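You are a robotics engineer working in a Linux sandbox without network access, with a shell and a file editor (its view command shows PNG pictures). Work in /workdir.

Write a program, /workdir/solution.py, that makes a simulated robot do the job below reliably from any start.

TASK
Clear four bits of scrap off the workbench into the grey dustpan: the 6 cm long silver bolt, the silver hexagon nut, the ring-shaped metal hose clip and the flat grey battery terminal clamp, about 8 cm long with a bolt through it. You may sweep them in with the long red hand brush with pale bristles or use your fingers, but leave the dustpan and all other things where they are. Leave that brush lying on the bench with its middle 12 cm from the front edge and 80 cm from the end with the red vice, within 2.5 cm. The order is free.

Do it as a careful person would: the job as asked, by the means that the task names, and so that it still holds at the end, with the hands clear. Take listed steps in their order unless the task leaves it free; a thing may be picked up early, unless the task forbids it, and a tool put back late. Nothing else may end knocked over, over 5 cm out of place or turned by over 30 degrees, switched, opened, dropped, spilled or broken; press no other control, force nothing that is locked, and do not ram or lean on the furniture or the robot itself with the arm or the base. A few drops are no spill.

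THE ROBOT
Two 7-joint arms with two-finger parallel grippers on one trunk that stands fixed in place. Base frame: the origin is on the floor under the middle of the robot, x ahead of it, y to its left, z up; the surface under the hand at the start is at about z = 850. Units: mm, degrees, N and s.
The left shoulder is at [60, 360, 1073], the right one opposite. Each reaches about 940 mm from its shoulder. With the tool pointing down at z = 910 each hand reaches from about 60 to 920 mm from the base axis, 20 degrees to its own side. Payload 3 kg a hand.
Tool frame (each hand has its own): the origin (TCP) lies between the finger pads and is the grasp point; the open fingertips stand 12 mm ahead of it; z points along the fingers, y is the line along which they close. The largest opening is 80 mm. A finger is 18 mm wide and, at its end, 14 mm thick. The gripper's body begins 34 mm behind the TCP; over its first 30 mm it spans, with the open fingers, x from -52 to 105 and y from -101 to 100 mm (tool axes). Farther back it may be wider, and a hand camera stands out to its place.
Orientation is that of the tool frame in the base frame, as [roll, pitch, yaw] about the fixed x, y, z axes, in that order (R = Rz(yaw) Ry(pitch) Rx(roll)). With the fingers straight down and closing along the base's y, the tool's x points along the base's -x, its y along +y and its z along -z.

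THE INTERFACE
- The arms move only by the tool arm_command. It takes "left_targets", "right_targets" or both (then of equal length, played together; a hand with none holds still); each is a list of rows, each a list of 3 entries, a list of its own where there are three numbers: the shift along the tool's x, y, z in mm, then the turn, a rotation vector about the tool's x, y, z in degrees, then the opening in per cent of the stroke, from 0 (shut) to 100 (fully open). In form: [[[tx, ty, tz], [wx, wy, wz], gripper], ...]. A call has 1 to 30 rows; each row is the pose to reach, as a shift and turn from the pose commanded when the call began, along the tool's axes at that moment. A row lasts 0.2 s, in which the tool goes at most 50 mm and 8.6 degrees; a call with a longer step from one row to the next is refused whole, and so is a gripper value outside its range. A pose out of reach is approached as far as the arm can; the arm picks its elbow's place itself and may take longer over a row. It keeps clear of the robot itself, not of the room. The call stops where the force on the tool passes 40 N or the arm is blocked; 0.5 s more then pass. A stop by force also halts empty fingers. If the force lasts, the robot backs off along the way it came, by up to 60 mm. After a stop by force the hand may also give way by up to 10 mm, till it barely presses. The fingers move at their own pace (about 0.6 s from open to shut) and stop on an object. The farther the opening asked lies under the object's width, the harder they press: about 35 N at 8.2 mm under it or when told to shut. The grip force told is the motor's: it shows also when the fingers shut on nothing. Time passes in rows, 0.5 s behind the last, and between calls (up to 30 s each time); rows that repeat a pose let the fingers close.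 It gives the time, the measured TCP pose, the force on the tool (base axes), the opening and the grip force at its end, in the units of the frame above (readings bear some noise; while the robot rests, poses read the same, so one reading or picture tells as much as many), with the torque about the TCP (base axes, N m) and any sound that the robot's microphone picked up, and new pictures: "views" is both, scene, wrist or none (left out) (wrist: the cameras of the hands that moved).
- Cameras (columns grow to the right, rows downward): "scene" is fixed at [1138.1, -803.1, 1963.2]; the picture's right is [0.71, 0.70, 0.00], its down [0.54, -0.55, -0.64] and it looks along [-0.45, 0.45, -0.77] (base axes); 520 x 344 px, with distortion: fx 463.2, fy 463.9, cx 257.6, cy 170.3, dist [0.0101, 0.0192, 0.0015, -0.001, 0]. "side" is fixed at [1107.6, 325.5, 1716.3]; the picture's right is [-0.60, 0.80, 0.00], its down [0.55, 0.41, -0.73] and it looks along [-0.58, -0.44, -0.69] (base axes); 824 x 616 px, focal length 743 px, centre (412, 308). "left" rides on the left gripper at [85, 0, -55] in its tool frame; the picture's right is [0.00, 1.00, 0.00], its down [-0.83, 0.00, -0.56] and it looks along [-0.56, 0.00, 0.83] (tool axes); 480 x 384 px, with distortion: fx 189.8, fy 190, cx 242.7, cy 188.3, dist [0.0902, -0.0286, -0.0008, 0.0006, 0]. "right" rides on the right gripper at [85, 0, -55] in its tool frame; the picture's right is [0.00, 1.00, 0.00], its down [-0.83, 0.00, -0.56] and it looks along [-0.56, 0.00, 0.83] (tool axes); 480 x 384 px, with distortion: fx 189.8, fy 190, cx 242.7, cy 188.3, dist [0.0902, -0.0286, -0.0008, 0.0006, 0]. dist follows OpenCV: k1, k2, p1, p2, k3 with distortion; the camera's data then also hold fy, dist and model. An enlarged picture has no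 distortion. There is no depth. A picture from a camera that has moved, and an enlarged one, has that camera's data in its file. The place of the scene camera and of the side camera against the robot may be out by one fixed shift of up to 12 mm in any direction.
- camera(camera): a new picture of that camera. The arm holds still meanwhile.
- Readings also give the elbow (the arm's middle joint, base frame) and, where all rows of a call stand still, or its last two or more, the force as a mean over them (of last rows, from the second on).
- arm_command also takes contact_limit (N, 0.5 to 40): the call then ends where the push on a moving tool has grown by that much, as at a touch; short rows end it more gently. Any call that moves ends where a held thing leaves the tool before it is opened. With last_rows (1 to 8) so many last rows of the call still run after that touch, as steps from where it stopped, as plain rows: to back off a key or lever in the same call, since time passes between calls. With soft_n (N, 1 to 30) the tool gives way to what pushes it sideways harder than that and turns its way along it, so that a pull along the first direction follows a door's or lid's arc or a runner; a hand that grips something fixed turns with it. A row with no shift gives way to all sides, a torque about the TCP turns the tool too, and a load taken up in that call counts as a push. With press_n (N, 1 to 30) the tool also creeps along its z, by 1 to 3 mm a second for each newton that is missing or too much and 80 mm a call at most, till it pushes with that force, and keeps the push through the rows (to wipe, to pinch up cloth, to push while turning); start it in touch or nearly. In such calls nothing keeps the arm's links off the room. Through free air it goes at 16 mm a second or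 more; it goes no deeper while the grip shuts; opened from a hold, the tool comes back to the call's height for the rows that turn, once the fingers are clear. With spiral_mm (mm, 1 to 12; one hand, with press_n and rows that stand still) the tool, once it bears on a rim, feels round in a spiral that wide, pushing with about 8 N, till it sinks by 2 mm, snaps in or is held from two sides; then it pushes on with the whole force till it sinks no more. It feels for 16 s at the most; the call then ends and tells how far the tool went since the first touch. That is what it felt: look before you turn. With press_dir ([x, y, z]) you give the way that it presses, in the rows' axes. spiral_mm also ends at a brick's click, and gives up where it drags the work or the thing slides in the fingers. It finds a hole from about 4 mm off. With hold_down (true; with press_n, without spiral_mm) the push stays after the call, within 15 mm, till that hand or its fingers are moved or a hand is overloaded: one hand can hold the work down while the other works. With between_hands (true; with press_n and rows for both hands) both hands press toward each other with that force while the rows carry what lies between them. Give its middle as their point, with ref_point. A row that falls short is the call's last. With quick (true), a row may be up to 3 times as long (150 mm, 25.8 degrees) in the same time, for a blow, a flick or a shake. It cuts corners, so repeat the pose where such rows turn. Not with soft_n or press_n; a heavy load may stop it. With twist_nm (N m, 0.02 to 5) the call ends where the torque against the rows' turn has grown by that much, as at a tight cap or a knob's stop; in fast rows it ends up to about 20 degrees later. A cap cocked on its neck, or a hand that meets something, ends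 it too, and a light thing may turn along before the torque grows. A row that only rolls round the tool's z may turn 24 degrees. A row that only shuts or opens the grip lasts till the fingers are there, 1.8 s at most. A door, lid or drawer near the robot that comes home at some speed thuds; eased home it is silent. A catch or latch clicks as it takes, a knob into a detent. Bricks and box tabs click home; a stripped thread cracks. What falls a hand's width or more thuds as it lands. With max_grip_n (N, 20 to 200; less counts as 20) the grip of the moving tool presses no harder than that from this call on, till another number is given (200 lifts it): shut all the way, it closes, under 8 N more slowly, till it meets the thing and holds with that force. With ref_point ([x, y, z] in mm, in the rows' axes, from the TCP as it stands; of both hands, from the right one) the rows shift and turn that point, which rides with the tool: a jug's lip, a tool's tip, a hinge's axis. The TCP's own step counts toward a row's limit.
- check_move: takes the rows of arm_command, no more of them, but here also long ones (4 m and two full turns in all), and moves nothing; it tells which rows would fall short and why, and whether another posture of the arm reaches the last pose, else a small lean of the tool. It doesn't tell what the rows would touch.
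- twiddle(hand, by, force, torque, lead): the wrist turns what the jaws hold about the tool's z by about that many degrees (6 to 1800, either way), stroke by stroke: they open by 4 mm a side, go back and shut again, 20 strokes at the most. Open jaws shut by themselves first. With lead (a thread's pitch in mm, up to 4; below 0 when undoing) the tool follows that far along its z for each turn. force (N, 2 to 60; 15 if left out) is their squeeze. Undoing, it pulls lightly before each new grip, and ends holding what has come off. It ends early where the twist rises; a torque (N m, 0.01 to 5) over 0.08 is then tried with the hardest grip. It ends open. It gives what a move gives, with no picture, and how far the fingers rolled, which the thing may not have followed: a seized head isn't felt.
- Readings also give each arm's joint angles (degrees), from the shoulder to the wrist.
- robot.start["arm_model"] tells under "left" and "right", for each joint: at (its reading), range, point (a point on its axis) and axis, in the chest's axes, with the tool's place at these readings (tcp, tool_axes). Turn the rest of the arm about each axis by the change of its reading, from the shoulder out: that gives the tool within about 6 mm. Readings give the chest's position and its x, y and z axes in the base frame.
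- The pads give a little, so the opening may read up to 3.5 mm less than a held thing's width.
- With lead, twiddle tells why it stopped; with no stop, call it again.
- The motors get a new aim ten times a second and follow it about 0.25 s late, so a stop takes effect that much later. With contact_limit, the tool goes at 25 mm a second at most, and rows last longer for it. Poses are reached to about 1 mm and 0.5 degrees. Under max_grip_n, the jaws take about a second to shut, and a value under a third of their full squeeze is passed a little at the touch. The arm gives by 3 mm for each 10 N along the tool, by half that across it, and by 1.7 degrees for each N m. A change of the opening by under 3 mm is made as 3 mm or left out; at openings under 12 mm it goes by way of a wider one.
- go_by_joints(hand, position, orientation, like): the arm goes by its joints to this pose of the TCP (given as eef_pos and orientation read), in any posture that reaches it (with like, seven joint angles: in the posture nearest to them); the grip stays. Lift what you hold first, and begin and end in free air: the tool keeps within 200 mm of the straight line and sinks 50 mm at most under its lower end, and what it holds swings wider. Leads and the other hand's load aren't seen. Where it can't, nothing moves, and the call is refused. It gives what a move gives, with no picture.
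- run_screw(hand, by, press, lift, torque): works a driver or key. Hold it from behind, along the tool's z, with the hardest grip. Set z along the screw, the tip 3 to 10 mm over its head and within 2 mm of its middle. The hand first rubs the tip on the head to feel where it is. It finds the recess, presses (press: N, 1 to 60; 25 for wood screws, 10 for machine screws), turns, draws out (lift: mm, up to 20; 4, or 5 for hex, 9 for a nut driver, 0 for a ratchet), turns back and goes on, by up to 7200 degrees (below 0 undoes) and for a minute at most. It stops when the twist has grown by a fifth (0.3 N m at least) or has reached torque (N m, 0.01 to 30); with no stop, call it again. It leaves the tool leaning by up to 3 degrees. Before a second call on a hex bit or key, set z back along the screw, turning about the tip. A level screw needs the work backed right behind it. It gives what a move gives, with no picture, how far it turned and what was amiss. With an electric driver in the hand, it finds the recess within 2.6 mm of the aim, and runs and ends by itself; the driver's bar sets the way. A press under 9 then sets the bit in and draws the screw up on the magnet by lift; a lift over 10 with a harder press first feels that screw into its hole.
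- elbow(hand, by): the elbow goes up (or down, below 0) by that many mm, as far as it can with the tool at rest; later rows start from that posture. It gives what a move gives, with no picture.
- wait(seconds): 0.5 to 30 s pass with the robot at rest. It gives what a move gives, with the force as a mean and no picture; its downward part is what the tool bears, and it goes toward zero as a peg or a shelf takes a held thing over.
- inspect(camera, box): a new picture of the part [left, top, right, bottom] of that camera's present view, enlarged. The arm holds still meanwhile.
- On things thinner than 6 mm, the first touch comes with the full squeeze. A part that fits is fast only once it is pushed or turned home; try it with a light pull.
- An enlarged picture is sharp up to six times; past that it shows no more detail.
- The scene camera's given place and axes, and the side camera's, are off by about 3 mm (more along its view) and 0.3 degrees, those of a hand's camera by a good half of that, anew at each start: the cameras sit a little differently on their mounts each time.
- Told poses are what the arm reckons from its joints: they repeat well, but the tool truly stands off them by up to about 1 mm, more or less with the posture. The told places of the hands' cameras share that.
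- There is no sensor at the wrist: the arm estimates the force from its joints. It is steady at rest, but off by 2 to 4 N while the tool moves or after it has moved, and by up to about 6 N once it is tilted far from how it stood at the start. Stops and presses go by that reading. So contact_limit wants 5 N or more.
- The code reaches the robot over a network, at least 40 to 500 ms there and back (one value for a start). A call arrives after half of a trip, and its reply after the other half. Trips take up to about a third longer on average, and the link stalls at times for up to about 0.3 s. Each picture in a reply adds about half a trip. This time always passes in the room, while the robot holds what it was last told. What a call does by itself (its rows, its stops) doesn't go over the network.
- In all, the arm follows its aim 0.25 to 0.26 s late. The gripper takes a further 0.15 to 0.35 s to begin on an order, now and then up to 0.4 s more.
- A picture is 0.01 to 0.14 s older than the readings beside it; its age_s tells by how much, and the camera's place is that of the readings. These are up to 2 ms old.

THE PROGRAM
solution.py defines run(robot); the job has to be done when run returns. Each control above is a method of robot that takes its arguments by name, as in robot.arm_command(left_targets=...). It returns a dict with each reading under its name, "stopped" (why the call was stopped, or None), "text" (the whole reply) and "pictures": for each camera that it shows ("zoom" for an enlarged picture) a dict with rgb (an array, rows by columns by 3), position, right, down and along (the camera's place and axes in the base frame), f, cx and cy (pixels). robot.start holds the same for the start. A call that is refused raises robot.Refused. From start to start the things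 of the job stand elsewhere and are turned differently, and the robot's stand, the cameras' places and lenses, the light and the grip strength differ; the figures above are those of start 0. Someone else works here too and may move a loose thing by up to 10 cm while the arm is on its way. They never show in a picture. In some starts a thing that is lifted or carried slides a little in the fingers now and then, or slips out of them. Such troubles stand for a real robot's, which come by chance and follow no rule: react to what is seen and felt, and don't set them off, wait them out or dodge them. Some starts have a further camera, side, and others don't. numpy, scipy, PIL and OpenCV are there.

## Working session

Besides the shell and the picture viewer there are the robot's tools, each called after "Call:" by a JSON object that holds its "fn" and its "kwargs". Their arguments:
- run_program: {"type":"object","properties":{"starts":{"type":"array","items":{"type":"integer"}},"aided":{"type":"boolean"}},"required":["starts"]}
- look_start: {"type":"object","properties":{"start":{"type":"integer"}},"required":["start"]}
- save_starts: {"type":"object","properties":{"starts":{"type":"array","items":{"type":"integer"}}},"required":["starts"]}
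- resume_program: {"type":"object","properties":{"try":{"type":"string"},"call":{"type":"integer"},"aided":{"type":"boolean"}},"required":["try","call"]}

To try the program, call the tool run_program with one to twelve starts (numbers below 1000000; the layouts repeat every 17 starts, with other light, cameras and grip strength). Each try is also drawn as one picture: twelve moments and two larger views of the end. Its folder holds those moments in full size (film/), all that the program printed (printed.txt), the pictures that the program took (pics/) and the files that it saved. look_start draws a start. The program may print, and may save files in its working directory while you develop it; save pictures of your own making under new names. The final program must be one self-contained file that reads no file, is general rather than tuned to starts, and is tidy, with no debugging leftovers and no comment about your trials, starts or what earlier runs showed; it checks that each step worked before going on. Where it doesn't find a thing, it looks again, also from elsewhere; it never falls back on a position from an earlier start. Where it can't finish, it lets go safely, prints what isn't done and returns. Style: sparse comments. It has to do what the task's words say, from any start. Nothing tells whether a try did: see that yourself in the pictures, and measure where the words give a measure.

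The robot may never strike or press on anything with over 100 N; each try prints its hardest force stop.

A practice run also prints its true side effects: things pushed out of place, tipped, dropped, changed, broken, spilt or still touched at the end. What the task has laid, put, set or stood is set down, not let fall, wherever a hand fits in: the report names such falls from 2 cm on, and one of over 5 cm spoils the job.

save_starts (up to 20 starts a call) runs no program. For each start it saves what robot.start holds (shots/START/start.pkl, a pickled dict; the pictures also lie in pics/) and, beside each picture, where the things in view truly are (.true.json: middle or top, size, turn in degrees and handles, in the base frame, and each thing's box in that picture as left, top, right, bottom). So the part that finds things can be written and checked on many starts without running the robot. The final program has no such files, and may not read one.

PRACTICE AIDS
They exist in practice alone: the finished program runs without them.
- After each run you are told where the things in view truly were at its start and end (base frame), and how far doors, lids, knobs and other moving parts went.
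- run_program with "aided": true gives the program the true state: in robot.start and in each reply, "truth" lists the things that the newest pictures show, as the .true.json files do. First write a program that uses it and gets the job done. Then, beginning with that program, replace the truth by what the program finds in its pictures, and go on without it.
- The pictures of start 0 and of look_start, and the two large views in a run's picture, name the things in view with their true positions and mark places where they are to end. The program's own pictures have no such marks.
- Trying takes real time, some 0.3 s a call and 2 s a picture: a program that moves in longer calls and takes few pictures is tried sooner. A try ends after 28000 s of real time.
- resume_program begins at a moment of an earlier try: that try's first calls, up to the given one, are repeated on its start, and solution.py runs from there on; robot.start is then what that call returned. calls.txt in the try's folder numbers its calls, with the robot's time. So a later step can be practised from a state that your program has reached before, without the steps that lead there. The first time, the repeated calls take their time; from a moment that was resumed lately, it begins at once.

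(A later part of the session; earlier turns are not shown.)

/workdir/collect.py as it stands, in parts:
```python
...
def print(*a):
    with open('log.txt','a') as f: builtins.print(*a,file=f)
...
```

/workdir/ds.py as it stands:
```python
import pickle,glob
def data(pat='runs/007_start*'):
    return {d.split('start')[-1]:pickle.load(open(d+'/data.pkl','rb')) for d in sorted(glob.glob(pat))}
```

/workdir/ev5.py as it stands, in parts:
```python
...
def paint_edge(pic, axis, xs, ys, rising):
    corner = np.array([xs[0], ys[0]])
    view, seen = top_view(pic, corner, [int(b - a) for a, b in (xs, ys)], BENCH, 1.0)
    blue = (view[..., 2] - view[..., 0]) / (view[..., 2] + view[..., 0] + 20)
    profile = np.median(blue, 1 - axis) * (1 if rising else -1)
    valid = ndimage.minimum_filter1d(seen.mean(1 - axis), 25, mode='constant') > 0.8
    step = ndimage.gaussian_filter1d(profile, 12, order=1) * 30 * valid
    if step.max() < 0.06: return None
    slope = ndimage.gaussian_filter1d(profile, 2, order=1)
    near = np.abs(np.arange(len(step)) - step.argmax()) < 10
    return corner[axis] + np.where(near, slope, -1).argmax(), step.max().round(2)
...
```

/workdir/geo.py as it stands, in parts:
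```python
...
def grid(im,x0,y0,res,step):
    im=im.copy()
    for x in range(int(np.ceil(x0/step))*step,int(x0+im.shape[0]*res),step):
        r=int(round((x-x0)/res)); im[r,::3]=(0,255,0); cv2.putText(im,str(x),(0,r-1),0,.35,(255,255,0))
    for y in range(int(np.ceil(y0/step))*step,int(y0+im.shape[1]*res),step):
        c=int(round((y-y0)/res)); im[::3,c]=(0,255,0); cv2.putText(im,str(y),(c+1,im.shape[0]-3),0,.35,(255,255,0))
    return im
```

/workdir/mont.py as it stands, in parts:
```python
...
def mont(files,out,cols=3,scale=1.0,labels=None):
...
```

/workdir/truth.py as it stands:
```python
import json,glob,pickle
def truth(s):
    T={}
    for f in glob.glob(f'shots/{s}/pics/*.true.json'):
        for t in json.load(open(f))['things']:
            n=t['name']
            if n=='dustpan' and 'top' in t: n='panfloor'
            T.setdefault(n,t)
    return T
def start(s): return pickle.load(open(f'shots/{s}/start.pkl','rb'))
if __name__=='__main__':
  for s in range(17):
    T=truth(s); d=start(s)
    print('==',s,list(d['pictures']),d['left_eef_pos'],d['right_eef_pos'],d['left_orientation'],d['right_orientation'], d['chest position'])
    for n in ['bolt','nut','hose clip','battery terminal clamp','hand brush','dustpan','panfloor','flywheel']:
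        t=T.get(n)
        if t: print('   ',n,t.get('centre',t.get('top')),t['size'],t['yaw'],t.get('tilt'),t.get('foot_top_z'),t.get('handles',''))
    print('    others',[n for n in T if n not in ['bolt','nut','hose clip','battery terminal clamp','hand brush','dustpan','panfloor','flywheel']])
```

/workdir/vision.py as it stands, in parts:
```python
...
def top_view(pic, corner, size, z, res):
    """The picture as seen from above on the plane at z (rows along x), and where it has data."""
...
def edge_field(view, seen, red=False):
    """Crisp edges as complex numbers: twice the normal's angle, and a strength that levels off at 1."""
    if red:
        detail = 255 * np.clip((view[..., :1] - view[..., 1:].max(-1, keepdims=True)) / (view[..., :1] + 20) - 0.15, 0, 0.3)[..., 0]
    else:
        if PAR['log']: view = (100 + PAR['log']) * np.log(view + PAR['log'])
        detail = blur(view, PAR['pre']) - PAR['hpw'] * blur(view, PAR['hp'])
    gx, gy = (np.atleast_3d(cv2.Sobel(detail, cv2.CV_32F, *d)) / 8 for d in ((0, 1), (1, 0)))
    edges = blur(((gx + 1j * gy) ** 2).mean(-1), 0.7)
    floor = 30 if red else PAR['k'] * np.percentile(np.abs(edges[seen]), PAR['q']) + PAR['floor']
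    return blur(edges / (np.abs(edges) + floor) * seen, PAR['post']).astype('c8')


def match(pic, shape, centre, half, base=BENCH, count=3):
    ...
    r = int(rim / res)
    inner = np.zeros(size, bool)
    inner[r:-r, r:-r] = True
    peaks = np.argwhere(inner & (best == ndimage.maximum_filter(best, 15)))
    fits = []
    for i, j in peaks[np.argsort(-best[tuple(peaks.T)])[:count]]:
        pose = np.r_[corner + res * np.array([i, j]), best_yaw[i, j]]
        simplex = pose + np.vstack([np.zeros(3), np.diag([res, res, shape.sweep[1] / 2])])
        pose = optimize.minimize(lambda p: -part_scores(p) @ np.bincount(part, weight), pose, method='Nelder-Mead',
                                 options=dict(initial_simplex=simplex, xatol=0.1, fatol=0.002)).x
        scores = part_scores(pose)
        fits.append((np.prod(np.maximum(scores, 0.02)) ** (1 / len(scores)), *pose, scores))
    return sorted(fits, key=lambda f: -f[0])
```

```bash
cd /workdir && cat > v4.py <<'EOF'
from ds import *; from mont import mont; from vision import *; import geo
D=data(); s='19'
ims=[]
for p in D[s]:
    if p['tag']=='pan' or p['tag']=='strip':
        f,e=p['front'],p['end']
        v,seen=top_view(p,(f+200,e-1500),(400,1200),850,1.0); v=(v*seen[...,None]).astype('u1')[:,:,::-1]
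        if p['position'][1]<0: ims.append(geo.grid(np.ascontiguousarray(v),200,-1500,1.0,50))
mont(ims,'pics/cl.png',1,1.2)
EOF
python v4.py; python - <<'EOF'
import sys; sys.path.insert(0,'/workdir')
import os; os.chdir('/workdir')
from truth import *
seen={}
for s in range(17):
    T=truth(s); c=T.get('battery terminal clamp')
    if not c: continue
    f,e=c['centre'][0]-372,c['centre'][1]+1228
    for n,t in T.items():
        if n in ('bolt','nut','hose clip','hand brush','dustpan','panfloor') or n in seen: continue
        p=t.get('centre',t.get('top')); seen[n]=1
        print(n,round(p[0]-f),round(p[1]-e),t['size'],t['yaw'],t.get('foot_top_z'))
EOF
```

```text
battery terminal clamp 372 -1228 [80.0, 26.0, 13.0] -98.0 [853.0, 866.0]
cover bolt 310 -784 [16.0, 16.0, 26.0] -90.0 [871.0, 897.0]
plastic tag 320 -855 [77.0, 39.0, 1.0] -90.0 [850.0, 851.0]
small washer 314 -660 [14.0, 14.0, 1.0] -90.0 [853.0, 854.0]Traceback (most recent call last):
  File "<stdin>", line 12, in <module>
KeyError: 'size'
```

View /workdir/pics/cl.png

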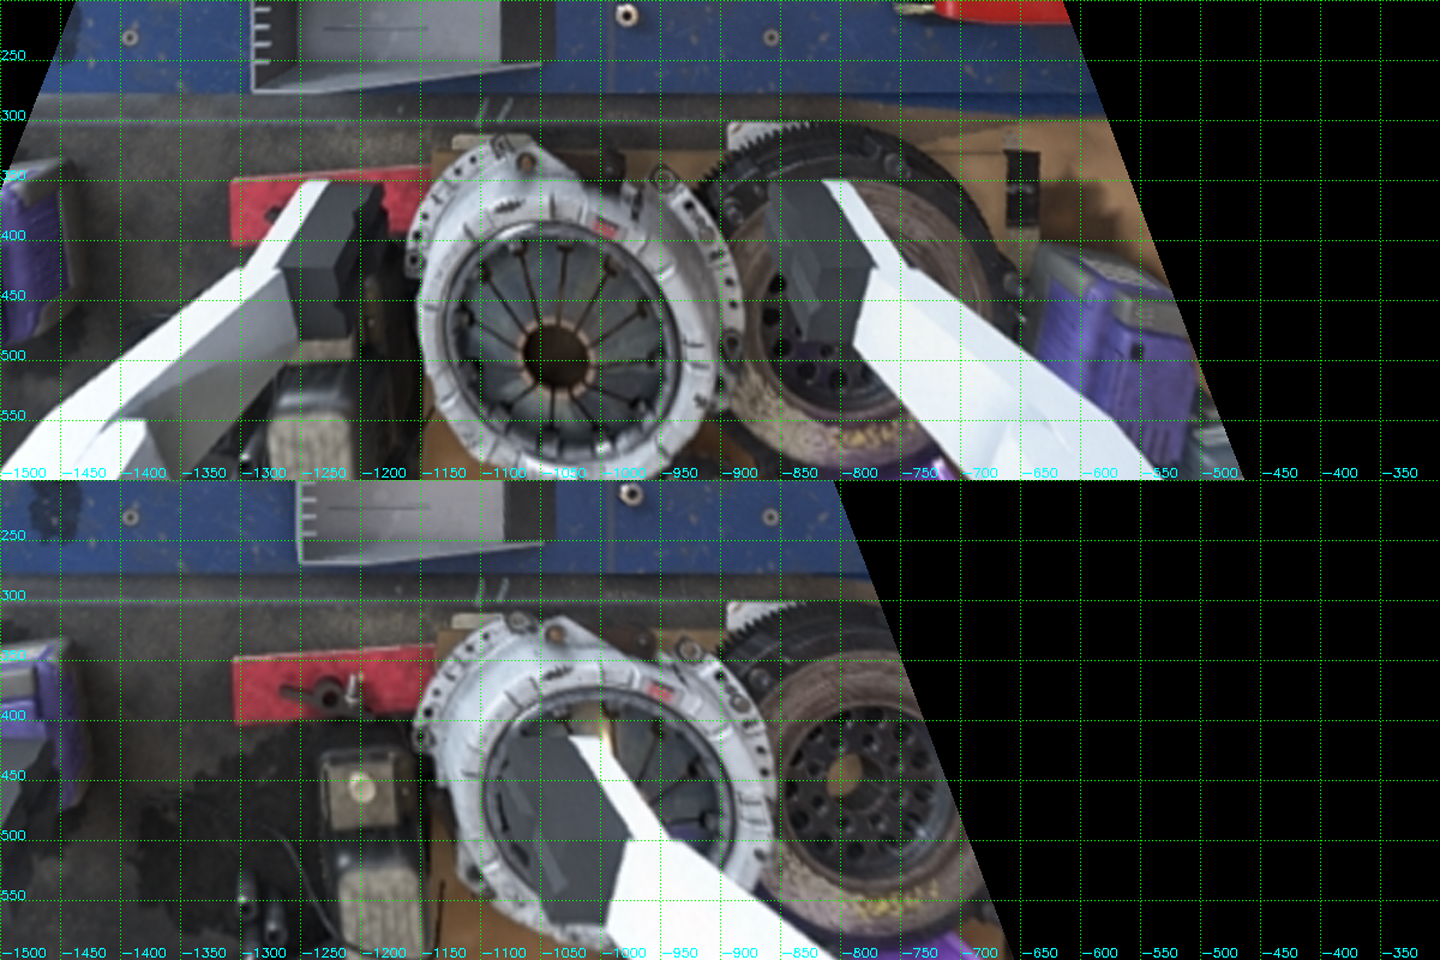

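```bash
cd /workdir
cat > p1.py <<'EOF'
"""Put four bits of scrap into the dustpan and lay the hand brush at its place.

Units are mm and degrees in the base frame. A pose is [x, y, z, yaw, pitch];
with yaw and pitch 0 the fingers point down and the hand camera is on the robot's side.
"""
from dataclasses import dataclass, replace
from itertools import product

import cv2
import numpy as np
from scipy import fft, ndimage, optimize
from scipy.spatial.transform import Rotation

BENCH = 850.0
STRIP = 290  # depth of the clear blue strip along the bench's front
MATS = 3.0  # thickness of the mats and card behind the strip
PAN_FLOOR = 3.5
BRUSH_FROM_FRONT, BRUSH_FROM_END, BRUSH_TOLERANCE = 120, 800, 25


def wrap(angle):
    return (angle + 180) % 360 - 180


def turn(angle):
    c, s = np.cos(np.radians(angle)), np.sin(np.radians(angle))
    return np.array([[c, -s], [s, c]])


def distance(a, b):
    return np.hypot(a[0] - b[0], a[1] - b[1])


# Shapes

def line(*corners, z, step=1.0):
    """Outline points [x, y, outward normal, foot, top] along a counter-clockwise chain of corners."""
    points = []
    for a, b in zip(np.array(corners[:-1], float), np.array(corners[1:], float)):
        count = max(1, round(distance(a, b) / step))
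        normal = np.degrees(np.arctan2(*(b - a)[::-1])) - 90
        points += [[*(a + (b - a) * (k + 0.5) / count), normal, *np.broadcast_to(z, 2)] for k in range(count)]
    return points


def arc(x, y, radius, first=0, last=360, *, z, step=1.0):
    return [[*([x, y] + turn(a) @ [radius, 0]), a, *np.broadcast_to(z, 2)]
            for a in np.arange(first, last, np.degrees(step / radius))]


def both_sides(points):
    return points + [[x, -y, -normal, foot, top] for x, y, normal, foot, top in points]


@dataclass
class Hold:
    """A way to grip a thing, in its own frame."""
    point: tuple
    direction: float
    width: float
    cost: float = 0
    lean: float = 0
    heights: tuple = (1.5,)


@dataclass(eq=False)
class Shape:
    name: str
    outline: list  # parts that must all show
    blocks: list  # the room it takes: x from, x to, y from, y to, height
    holds: list
    sure: float  # the least score that counts as a sighting
    res: float
    yaws: range
    sides: tuple = (1,)
    thread: float = 0
    red: bool = False


NUT = Shape(
    'nut',
    [line(*[turn(a) @ [9.7, 0] for a in range(0, 361, 60)], z=8), arc(0, 0, 4.25, z=8, step=0.7)],
    [(-9, 9, -9, 9, 8)],
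    [Hold((0, 0), a + off, 17, abs(off) / 10) for a in (30, 90, 150) for off in (0, -20, 20)],
    sure=0.7, res=0.5, yaws=range(0, 60, 10))
CLIP = Shape(
    'hose clip',
    [arc(0, 0, 20.5, z=10), line((-8, -21), (-8, -28), (8, -28), (8.5, -26.5), (14.5, -26.5), (14.5, -22), z=10)],
    [(-21, 21, -14, 14, 10), (-15, 15, -28, 21, 12)],
    [Hold((0, 0), a, 41, abs(a) / 30, heights=(1.5, 4)) for a in range(-30, 31, 15)] + [Hold((0, -4), 90, 49, 3)],
    sure=0.6, res=0.5, yaws=range(0, 360, 8), sides=(1, -1))
BOLT = Shape(
    'bolt',
    [line((-19, -4.4), (27, -4.4), z=7), line((27, 4.4), (-19, 4.4), z=7), line((28.5, -3), (28.5, 3), z=7),
     line((-29, 6), (-29, -6), z=13) + both_sides(line((-22.5, 5), (-22.5, 8), z=13))],
    [(-29, -22, -10, 10, 18), (-22, 29, -5, 5, 13)],
    [Hold((x, 0), 90 + a, 9, abs(a) / 8 + (x + 6) / 8) for x in (-6, 8) for a in (0, -20, 20, -35, 35)]
    + [Hold((0, 0), 0, 57, 4)],
    sure=0.42, res=1.0, yaws=range(0, 360, 5), thread=1.5)
WALL = (0, 12.5)
CLAMP = Shape(
    'battery terminal clamp',
    [arc(-1.5, -1, 6.8, z=12.5),
     arc(-1.5, -1, 12.3, -140, -15, z=WALL) + arc(-1.5, -1, 12.3, 45, 115, z=WALL),
     line((12, -2.8), (35, -6.4), z=WALL) + arc(35.5, -2, 4.4, -98, 82, z=WALL) + line((36, 2.4), (10, 6.4), z=WALL),
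     line((-8, 9.2), (-34, 13), z=WALL) + arc(-34.5, 8.6, 4.4, 82, 262, z=WALL)
     + line((-22.5, -8), (-22.5, -20), (-15, -20), (-15, -10), z=8)],
    [(-40, 12, -14, 14, 13), (12, 40, -8, 7, 13), (-24, -14, -22, -14, 13)],
    [Hold((24, -2), 82 + a, 12, abs(a) / 6, lean=15, heights=(3, 7)) for a in (0, -25, 25)]
    + [Hold((-1, -1), 82, 25, 2, heights=(3, 7))],
    sure=0.45, res=0.8, yaws=range(0, 360, 4), sides=(1, -1))
PAN = Shape(
    'dustpan',
    [line((171, -119), (171, 119), z=1, step=4), line((125, -112), (125, 112), z=1, step=4),
     both_sides(line((-42, 0), (-42, 120), (10, 121), z=48, step=4) + line((35, 121), (65, 121), z=36, step=4)
                + line((125, 121), (170, 121), z=1, step=4)),
     both_sides(line((-50, 12.5), (-160, 12.5), z=55, step=4) + arc(-159, 0, 12, 90, 180, z=55, step=4))],
    [(-44, -32, -124, 124, 50), (-172, -38, -14, 14, 64)]
    + [(x, x + 25, y - 4, y + 4, min(50, 53 - x / 3)) for x in range(-40, 150, 25) for y in (-120, 120)],
    [], sure=0.53, res=2.0, yaws=range(0, 360, 3))
BRUSH = Shape(
    'brush',
    [both_sides(line((142, 0), (142, 12), (95, 17.5), (-18, 17.5), (-18, 11), z=58, step=3)),
     both_sides(line((-22, 10.5), (-134, 11.5), (-142, 4), (-142, 0), z=68, step=3))],
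    [(-20, 142, -19, 19, 65), (-16, 142, -26, 26, 25), (-142, 8, -12, 12, 78)],
    [Hold((x, 0), 90, 36, abs(x - 40) / 20, heights=(45,)) for x in (20, 40, 60)],
    sure=0.58, res=2.0, yaws=range(0, 360, 2), red=True)
SCRAP = NUT, CLIP, BOLT, CLAMP


@dataclass
class Thing:
    shape: Shape
    xy: np.ndarray
    yaw: float
    base: float = BENCH
    side: int = 1  # -1 when it lies upside down
    score: float = 0

    def frame(self):
        return turn(self.yaw) * [1, self.side]

    def to_base(self, points):
        return np.asarray(points) @ self.frame().T + self.xy

    def to_own(self, points):
        return (points - self.xy) @ self.frame()


# Seeing

def project(pic, points):
    rays = points - pic['position']
    depth = np.maximum(rays @ pic['along'], 1)
    x, y = (np.clip(rays @ pic[axis] / depth, -1.6, 1.6) for axis in ('right', 'down'))
    k1, k2, p1, p2, k3 = pic.get('dist', np.zeros(5))
    r2 = x * x + y * y
    k = 1 + r2 * (k1 + r2 * (k2 + r2 * k3))
    x, y = x * k + 2 * p1 * x * y + p2 * (r2 + 2 * x * x), y * k + p1 * (r2 + 2 * y * y) + 2 * p2 * x * y
    return pic['cx'] + pic['f'] * x, pic['cy'] + pic.get('fy', pic['f']) * y


def blur(image, sigma):
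    if np.iscomplexobj(image):
        return blur(image.real, sigma) + 1j * blur(image.imag, sigma)
    return cv2.GaussianBlur(np.ascontiguousarray(image), (0, 0), sigma)


def grid(corner, size, res):
    return corner + res * np.moveaxis(np.indices(size), 0, -1)


def top_view(pic, points, z, res):
    """The picture's colours at a grid of points on the plane at z, and which of them it covers."""
    points = np.dstack([points, np.full(points.shape[:2], z)])
    u, v = project(pic, points)
    pixels = res * pic['f'] / np.linalg.norm(pic['position'] - points.mean((0, 1)))
    rgb = blur(pic['rgb'].astype('f4'), 0.45 * pixels)
    view = cv2.remap(rgb, u.astype('f4'), v.astype('f4'), cv2.INTER_CUBIC, borderMode=cv2.BORDER_REPLICATE)
    return view.clip(0, 255), (u > 2) & (v > 2) & (u < rgb.shape[1] - 3) & (v < rgb.shape[0] - 3)


def paint_edge(pic, xs, ys, axis, sign):
    """Where the bench's blue paint begins (sign 1) or ends (sign -1) along an axis, or None."""
    corner = np.array([xs[0], ys[0]])
    view, seen = top_view(pic, grid(corner, (int(np.ptp(xs)), int(np.ptp(ys))), 1.0), BENCH, 1.0)
    blue = sign * np.median((view[..., 2] - view[..., 0]) / (view[..., 2] + view[..., 0] + 20), 1 - axis)
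    covered = ndimage.minimum_filter1d(seen.mean(1 - axis), 25, mode='constant') > 0.8
    step = 30 * ndimage.gaussian_filter1d(blue, 12, order=1) * covered
    if step.max() < 0.08:
        return None
    near = np.abs(np.arange(len(step)) - step.argmax()) < 10
    return corner[axis] + np.where(near, ndimage.gaussian_filter1d(blue, 2, order=1), -1).argmax()

PAR = dict(hp=3.0, pre=0.6, k=12, floor=1.0, post=1.0, q=25, log=30, hpw=1)

def edge_field(view, seen, red):
    """Crisp edges as complex numbers: twice the normal's angle, and a strength that levels off at 1."""
    if red:
        detail = 255 * np.clip((view[..., 0] - view[..., 1:].max(-1)) / (view[..., 0] + 20) - 0.15, 0, 0.3)
    else:
        light = 130 * np.log(view + PAR['log'])
        detail = blur(light, PAR['pre']) - PAR['hpw'] * blur(light, PAR['hp'])
    gx, gy = (np.atleast_3d(cv2.Sobel(detail, cv2.CV_32F, *order)) / 8 for order in ((0, 1), (1, 0)))
    edges = blur(((gx + 1j * gy) ** 2).mean(-1), 0.7)
    noise = 30 if red else PAR['k'] * np.percentile(np.abs(edges[seen]), PAR['q']) + PAR['floor']
    return blur(edges / (np.abs(edges) + noise) * seen, PAR['post']).astype('c8')


def thread_score(pic, thing):
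    """How clearly the shank shows a thread of the shape's pitch, from 0 to 1."""
    view, _ = top_view(pic, thing.to_base(grid([-19, -3], (184, 25), 0.25)), thing.base + 8, 0.25)
    light = np.log(view[..., 0].T + 30)
    power = (np.abs(np.fft.rfft((light - light.mean(1, keepdims=True)) * np.hanning(184), 1024)) ** 2).mean(0)
    off = np.abs(np.fft.rfftfreq(1024, 0.25) * thing.shape.thread - 1)
    peak = power[off < 0.1].max()
    return peak / (peak + 5 * np.median(power[off < 0.45]) + 1e-6)


class Matcher:
    """Fits a shape's outline to the edges in a rectangle of the bench."""

    def __init__(self, pic, shape, centre, half, base):
        self.pic, self.shape, self.centre, self.base = pic, shape, np.array(centre, float), base
        self.edges = np.vstack(shape.outline)
        self.part = np.repeat(np.arange(len(shape.outline)), [len(part) for part in shape.outline])
        self.count = np.bincount(self.part)
        self.share = np.sqrt(self.count) / np.sqrt(self.count).sum()
        self.rim = int(np.hypot(*self.edges[:, :2].T).max() / shape.res) + 4
        self.size = [fft.next_fast_len(2 * int(h / shape.res + self.rim)) for h in half]
        self.corner = self.centre - shape.res * np.array(self.size) / 2
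        self.fields = {}
        for z in np.unique(self.edges[:, 3:]):
            view, seen = top_view(pic, grid(self.corner, self.size, shape.res), base + z, shape.res)
            self.fields[z] = edge_field(view, seen, shape.red) if seen.any() else np.zeros(self.size, 'c8')

    def placed(self, thing):
        """The outline's offsets in cells, its doubled normals and the heights at which the camera sees it."""
        normal = np.exp(1j * np.radians(thing.side * self.edges[:, 2] + thing.yaw))
        facing = (normal * complex(*(self.pic['position'][:2] - thing.xy)).conjugate()).real > 0
        return (self.edges[:, :2] @ thing.frame().T / self.shape.res, normal ** 2,
                np.where(facing, self.edges[:, 3], self.edges[:, 4]))

    def part_scores(self, thing):
        offsets, normals, level = self.placed(thing)
        cells = offsets + (thing.xy - self.corner) / self.shape.res
        found = np.zeros(len(cells), complex)
        for z, field in self.fields.items():
            found[level == z] = ndimage.map_coordinates(field, cells[level == z].T, order=1)
        return np.bincount(self.part, (found * normals.conj()).real) / self.count

    def candidates(self, side):
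        spectra = {z: fft.fft2(field) for z, field in self.fields.items()}
        weights = (self.share / self.count)[self.part]
        best, best_yaw = np.full(self.size, -1, 'f4'), np.zeros(self.size)
        for yaw in self.shape.yaws:
            offsets, normals, level = self.placed(Thing(self.shape, self.centre, yaw, side=side))
            total = 0
            for z, spectrum in spectra.items():
                template = np.zeros(self.size, 'c8')
                np.add.at(template, tuple(offsets[level == z].round().astype(int).T), (weights * normals)[level == z])
                total = total + spectrum * fft.fft2(template).conj()
            score = fft.ifft2(total).real
            best_yaw[score > best] = yaw
            best = np.maximum(best, score)
        inner = np.s_[self.rim:-self.rim, self.rim:-self.rim]
        peaks = np.argwhere((best == ndimage.maximum_filter(best, 15))[inner]) + self.rim
        return [Thing(self.shape, self.corner + self.shape.res * cell, best_yaw[tuple(cell)], self.base, side)
                for cell in peaks[np.argsort(-best[tuple(peaks.T)])[:5]]]

    def refine(self, thing):
        def moved(by):
            return replace(thing, xy=thing.xy + by[:2], yaw=wrap(thing.yaw + by[2]))

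        simplex = np.vstack([np.zeros(3), np.diag([self.shape.res, self.shape.res, self.shape.yaws.step / 2])])
        fit = moved(optimize.minimize(
            lambda by: -self.part_scores(moved(by)) @ self.share, simplex[0], method='Nelder-Mead',
            options=dict(initial_simplex=simplex, xatol=0.1, fatol=0.002)).x)
        fit.score = np.exp(np.log(np.maximum(self.part_scores(fit), 0.02)).mean())
        if self.shape.thread:
            fit.score *= thread_score(self.pic, fit)
        return fit

    def best(self):
        fits = [self.refine(thing) for side in self.shape.sides for thing in self.candidates(side)]
        return max(fits, key=lambda fit: fit.score, default=Thing(self.shape, self.centre, 0))
EOF
cat > ev.py <<'EOF'
import os; os.environ['OMP_NUM_THREADS']='1'; os.environ['OPENBLAS_NUM_THREADS']='1'
import sys,time; from ds import *; from p1 import *; import geo
cv2.setNumThreads(1)
from multiprocessing import Pool
S={x.name:x for x in SCRAP}
for a in sys.argv[1:]:
    k,v=a.split('=')
    if k=='s': S={n:x for n,x in S.items() if n.split()[-1] in v.split(',')}
    elif k=='res':
        for x in S.values(): x.res=float(v)
    else: PAR[k]=float(v)
D=data()
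def one(s):
    out=[]
    for p in D[s]:
        if p['tag'] not in ('tile','back') and not p['tag'].startswith('close'): continue
        c=geo.onz(p,240,192,858)[:2]; close=p['tag'].startswith('close')
        half=(45,45) if close else (80,100)
        for n,sh in S.items():
            t=p['things'][n]; xy=t[:2]+(turn(t[3])@[0,4] if n=='hose clip' else 0)
            M=Matcher(p,sh,c,half,t[2]); fits=sorted([M.refine(x) for side in sh.sides for x in M.candidates(side)],key=lambda f:-f.score)
            u,v=project(p,np.r_[xy,858]); m=p['f']/350*{'nut':12,'hose clip':28,'bolt':34}.get(n,40)
            vis=m<u<480-m and m<v<384-m and (np.abs(xy-c[:2])<half).all()
            tr=[f for f in fits if distance(f.xy,xy)<8]
            if vis: out.append((n,'T',p['tag'][:4],s,*((tr[0].score,tr[0].xy,M.part_scores(tr[0]),distance(tr[0].xy,xy),abs(wrap((tr[0].yaw-t[3])*360/sh.yaws.stop))*sh.yaws.stop/360,tr[0].side) if tr else (0,0,0,0,0,1))))
            out+=[(n,'F',p['tag'][:4],s,f.score,f.xy-[p['front'],p['end']],M.part_scores(f)) for f in fits if distance(f.xy,xy)>30]
    return out
if __name__=='__main__':
    t0=time.time(); R=sum(Pool(2).map(one,list(D)),[]); print(sys.argv[1:],'time',round(time.time()-t0))
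    for n in S:
        for tag in ('tile','back','clos'):
            T=sorted([r for r in R if r[:3]==(n,'T',tag)],key=lambda r:r[4]); F=sorted([r for r in R if r[:3]==(n,'F',tag)],key=lambda r:-r[4])
            print(' ',n[:7],tag,*(('T',[round(float(r[4]),2) for r in T[:2]+T[-1:]], T[0][3]+str(np.round(T[0][6],2)),'xy %.1f yaw %.1f flip %d'%(max(r[7] for r in T),max(r[8] for r in T),sum(r[9]<0 for r in T))) if T else ''),'| F',[round(float(r[4]),2) for r in F[:2]],*((F[0][3],np.round(F[0][5])) if F else ''))
EOF
python ev.py; python ev.py hpw=0.7 k=8 floor=8
```

```text
[] time 149
  nut tile T [0.83, 0.86, 0.93] 20[0.73 0.94] xy 4.5 yaw 1.0 flip 0 | F [0.59, 0.59] 22 [  160. -1034.]
  nut back | F [0.68, 0.67] 28 [  407. -1151.]
  nut clos T [0.9, 0.91, 0.93] 21[0.85 0.94] xy 4.4 yaw 1.3 flip 0 | F [0.51, 0.51] 28 [  76. -967.]
  hose cl tile T [0.73, 0.76, 0.83] 21[0.96 0.55] xy 3.1 yaw 1.6 flip 0 | F [0.5, 0.49] 25 [ 214. -658.]
  hose cl back | F [0.41, 0.4] 19 [  443. -1214.]
  hose cl clos T [0.74, 0.75, 0.84] 22[0.97 0.56] xy 4.2 yaw 1.4 flip 0 | F [0.49, 0.49] 22 [  76. -830.]
  bolt tile T [0.63, 0.64, 0.83] 28[0.91 0.92 0.76 0.73] xy 3.8 yaw 3.8 flip 0 | F [0.24, 0.2] 28 [ 229. -719.]
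  bolt back | F [0.32, 0.3] 17 [  369. -1484.]
  bolt clos T [0.51, 0.55, 0.83] 25[0.95 0.97 0.64 0.14] xy 5.2 yaw 2.8 flip 0 | F [0.13, 0.13] 20 [  68. -799.]
  battery tile | F [0.51, 0.5] 20 [  15. -948.]
  battery back T [0.54, 0.54, 0.69] 17[0.79 0.66 0.3  0.54] xy 4.8 yaw 2.9 flip 0 | F [0.4, 0.37] 26 [  405. -1145.]
  battery clos T [0.54, 0.56, 0.61] 24[0.6  0.69 0.47 0.44] xy 3.7 yaw 3.2 flip 0 | F [0.47, 0.44] 20 [   8. -948.]
['hpw=0.7', 'k=8', 'floor=8'] time 148
  nut tile T [0.82, 0.84, 0.92] 20[0.72 0.93] xy 4.6 yaw 1.1 flip 0 | F [0.46, 0.46] 22 [  159. -1033.]
  nut back | F [0.66, 0.66] 28 [  407. -1152.]
  nut clos T [0.87, 0.88, 0.91] 21[0.82 0.92] xy 4.4 yaw 0.9 flip 0 | F [0.4, 0.39] 18 [  74. -970.]
  hose cl tile T [0.72, 0.73, 0.81] 21[0.95 0.55] xy 3.1 yaw 1.7 flip 0 | F [0.48, 0.47] 25 [ 214. -658.]
  hose cl back | F [0.38, 0.38] 19 [  443. -1215.]
  hose cl clos T [0.73, 0.75, 0.82] 22[0.97 0.55] xy 4.2 yaw 1.6 flip 0 | F [0.42, 0.42] 22 [  77. -830.]
  bolt tile T [0.61, 0.63, 0.81] 28[0.86 0.9  0.71 0.69] xy 3.7 yaw 3.6 flip 0 | F [0.2, 0.18] 28 [ 229. -720.]
  bolt back | F [0.29, 0.27] 17 [  369. -1484.]
  bolt clos T [0.51, 0.52, 0.8] 27[0.93 0.93 0.49 0.17] xy 5.1 yaw 3.0 flip 0 | F [0.15, 0.14] 26 [  16. -852.]
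  battery tile | F [0.45, 0.43] 20 [  15. -947.]
  battery back T [0.57, 0.58, 0.66] 17[0.81 0.69 0.33 0.56] xy 4.8 yaw 2.8 flip 0 | F [0.42, 0.37] 26 [  405. -1145.]
  battery clos T [0.55, 0.56, 0.6] 24[0.56 0.68 0.49 0.5 ] xy 3.7 yaw 3.2 flip 0 | F [0.39, 0.37] 20 [   8. -947.]
```

```bash
cd /workdir && cat > v5.py <<'EOF'
from ds import *; from p1 import *; from mont import mont
PAR.update(hpw=0.7,k=8,floor=8)
D=data(); ims=[]
for s in ('17','18','22'):
    for p in D[s]:
        if p['tag']=='close battery terminal clamp' or p['tag']=='back':
            t=p['things']['battery terminal clamp']; u,v=project(p,np.r_[t[:2],858])
            if not(40<u<440 and 40<v<344): continue
            M=Matcher(p,CLAMP,t[:2],(20,20),853); f=M.best()
            off,nn,lev=M.placed(f); P=np.c_[off*CLAMP.res+f.xy,853+lev]
            k=3 if p['tag']=='back' else 1.8
            U,V=project(p,P); im=cv2.resize(p['rgb'][:,:,::-1],None,fx=k,fy=k,interpolation=cv2.INTER_CUBIC)
            im=(255*(im/255.)**.7).astype('u1')
            for a,b,l in zip(U,V,lev): cv2.circle(im,(int((a+.5)*k),int((b+.5)*k)),1,(0,255,0) if l>1 else (255,255,0),-1)
            ims.append(cv2.getRectSubPix(im,(500,330),(u*k,v*k)))
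mont(ims,'pics/co.png',2,1.0)
EOF
python v5.py
```

```text
(no output)
```

View /workdir/pics/co.png

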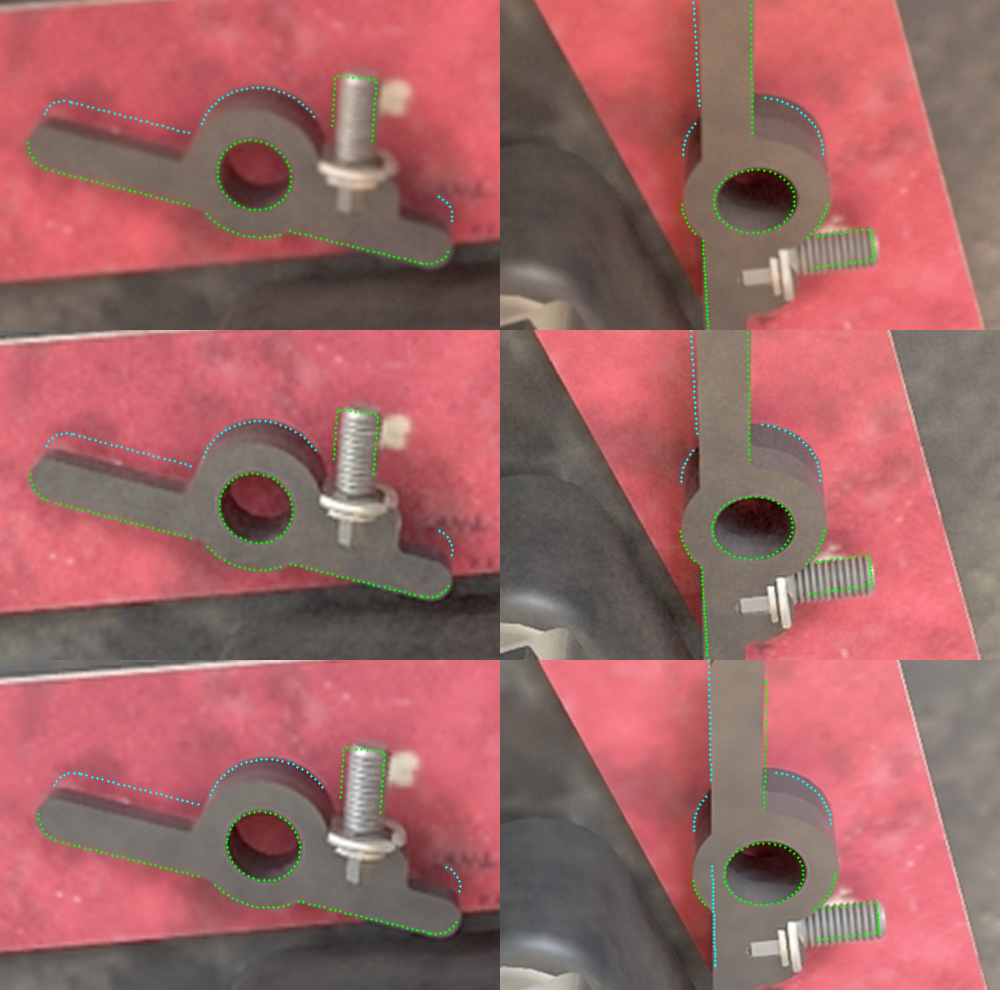

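```bash
cd /workdir && python - <<'EOF'
s=open('p1.py').read()
s=s.replace("WALL = (0, 12.5)","RING, ARM = (0, 12.5), (7.5, 12.5)")
s=s.replace("arc(-1.5, -1, 12.3, -140, -15, z=WALL) + arc(-1.5, -1, 12.3, 45, 115, z=WALL)","arc(-1.5, -1, 12.3, -140, -15, z=RING) + arc(-1.5, -1, 12.3, 45, 115, z=RING)").replace("z=WALL","z=ARM")
s=s.replace("line((-22.5, -8), (-22.5, -20), (-15, -20), (-15, -10), z=8)","line((-22.5, -8), (-22.5, -21), (-15, -21), (-15, -10), z=7.5)")
s=s.replace("floor=1.0, post=1.0, q=25, log=30, hpw=1)","floor=8, post=1.0, q=25, log=30, hpw=0.7)").replace("k=12","k=8")
open('p1.py','w').write(s)
EOF
python ev.py s=clamp;  python ev.py s=clamp res=0.6; python ev.py hpw=0.4 k=6 floor=20
```

```text
['s=clamp'] time 88
  battery tile | F [0.45, 0.42] 20 [  15. -947.]
  battery back T [0.68, 0.68, 0.75] 17[0.8  0.69 0.6  0.63] xy 4.6 yaw 1.4 flip 0 | F [0.37, 0.37] 19 [  433. -1114.]
  battery clos T [0.58, 0.58, 0.61] 21[0.6  0.66 0.57 0.49] xy 3.8 yaw 1.1 flip 0 | F [0.38, 0.37] 20 [   6. -946.]
['s=clamp', 'res=0.6'] time 141
  battery tile | F [0.41, 0.37] 20 [  16. -951.]
  battery back T [0.66, 0.66, 0.75] 24[0.75 0.68 0.57 0.65] xy 4.7 yaw 1.2 flip 0 | F [0.39, 0.38] 19 [  450. -1138.]
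  battery clos T [0.59, 0.6, 0.63] 21[0.64 0.66 0.58 0.49] xy 3.8 yaw 1.2 flip 0 | F [0.38, 0.37] 20 [   6. -947.]
['hpw=0.4', 'k=6', 'floor=20'] time 181
  nut tile T [0.81, 0.82, 0.9] 20[0.72 0.92] xy 4.6 yaw 1.2 flip 0 | F [0.41, 0.4] 26 [   86. -1120.]
  nut back | F [0.65, 0.65] 23 [  316. -1054.]
  nut clos T [0.85, 0.86, 0.89] 21[0.8 0.9] xy 4.4 yaw 1.0 flip 0 | F [0.36, 0.35] 28 [  79. -967.]
  hose cl tile T [0.69, 0.71, 0.79] 23[0.89 0.53] xy 3.1 yaw 1.8 flip 0 | F [0.46, 0.45] 25 [ 212. -685.]
  hose cl back | F [0.36, 0.35] 18 [  353. -1492.]
  hose cl clos T [0.72, 0.74, 0.8] 22[0.95 0.54] xy 4.2 yaw 1.6 flip 0 | F [0.38, 0.37] 22 [  77. -830.]
  bolt tile T [0.57, 0.58, 0.77] 28[0.81 0.87 0.65 0.63] xy 3.5 yaw 3.3 flip 0 | F [0.17, 0.14] 28 [ 229. -720.]
  bolt back | F [0.26, 0.25] 19 [  404. -1034.]
  bolt clos T [0.47, 0.48, 0.76] 27[0.9  0.89 0.47 0.14] xy 5.1 yaw 3.3 flip 0 | F [0.15, 0.14] 23 [  366. -1203.]
  battery tile | F [0.4, 0.36] 20 [  16. -950.]
  battery back T [0.66, 0.67, 0.71] 17[0.79 0.67 0.59 0.61] xy 4.6 yaw 1.3 flip 0 | F [0.37, 0.37] 28 [  432. -1112.]
  battery clos T [0.56, 0.57, 0.59] 21[0.6  0.63 0.55 0.47] xy 3.8 yaw 1.2 flip 0 | F [0.34, 0.34] 20 [   6. -946.]
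```

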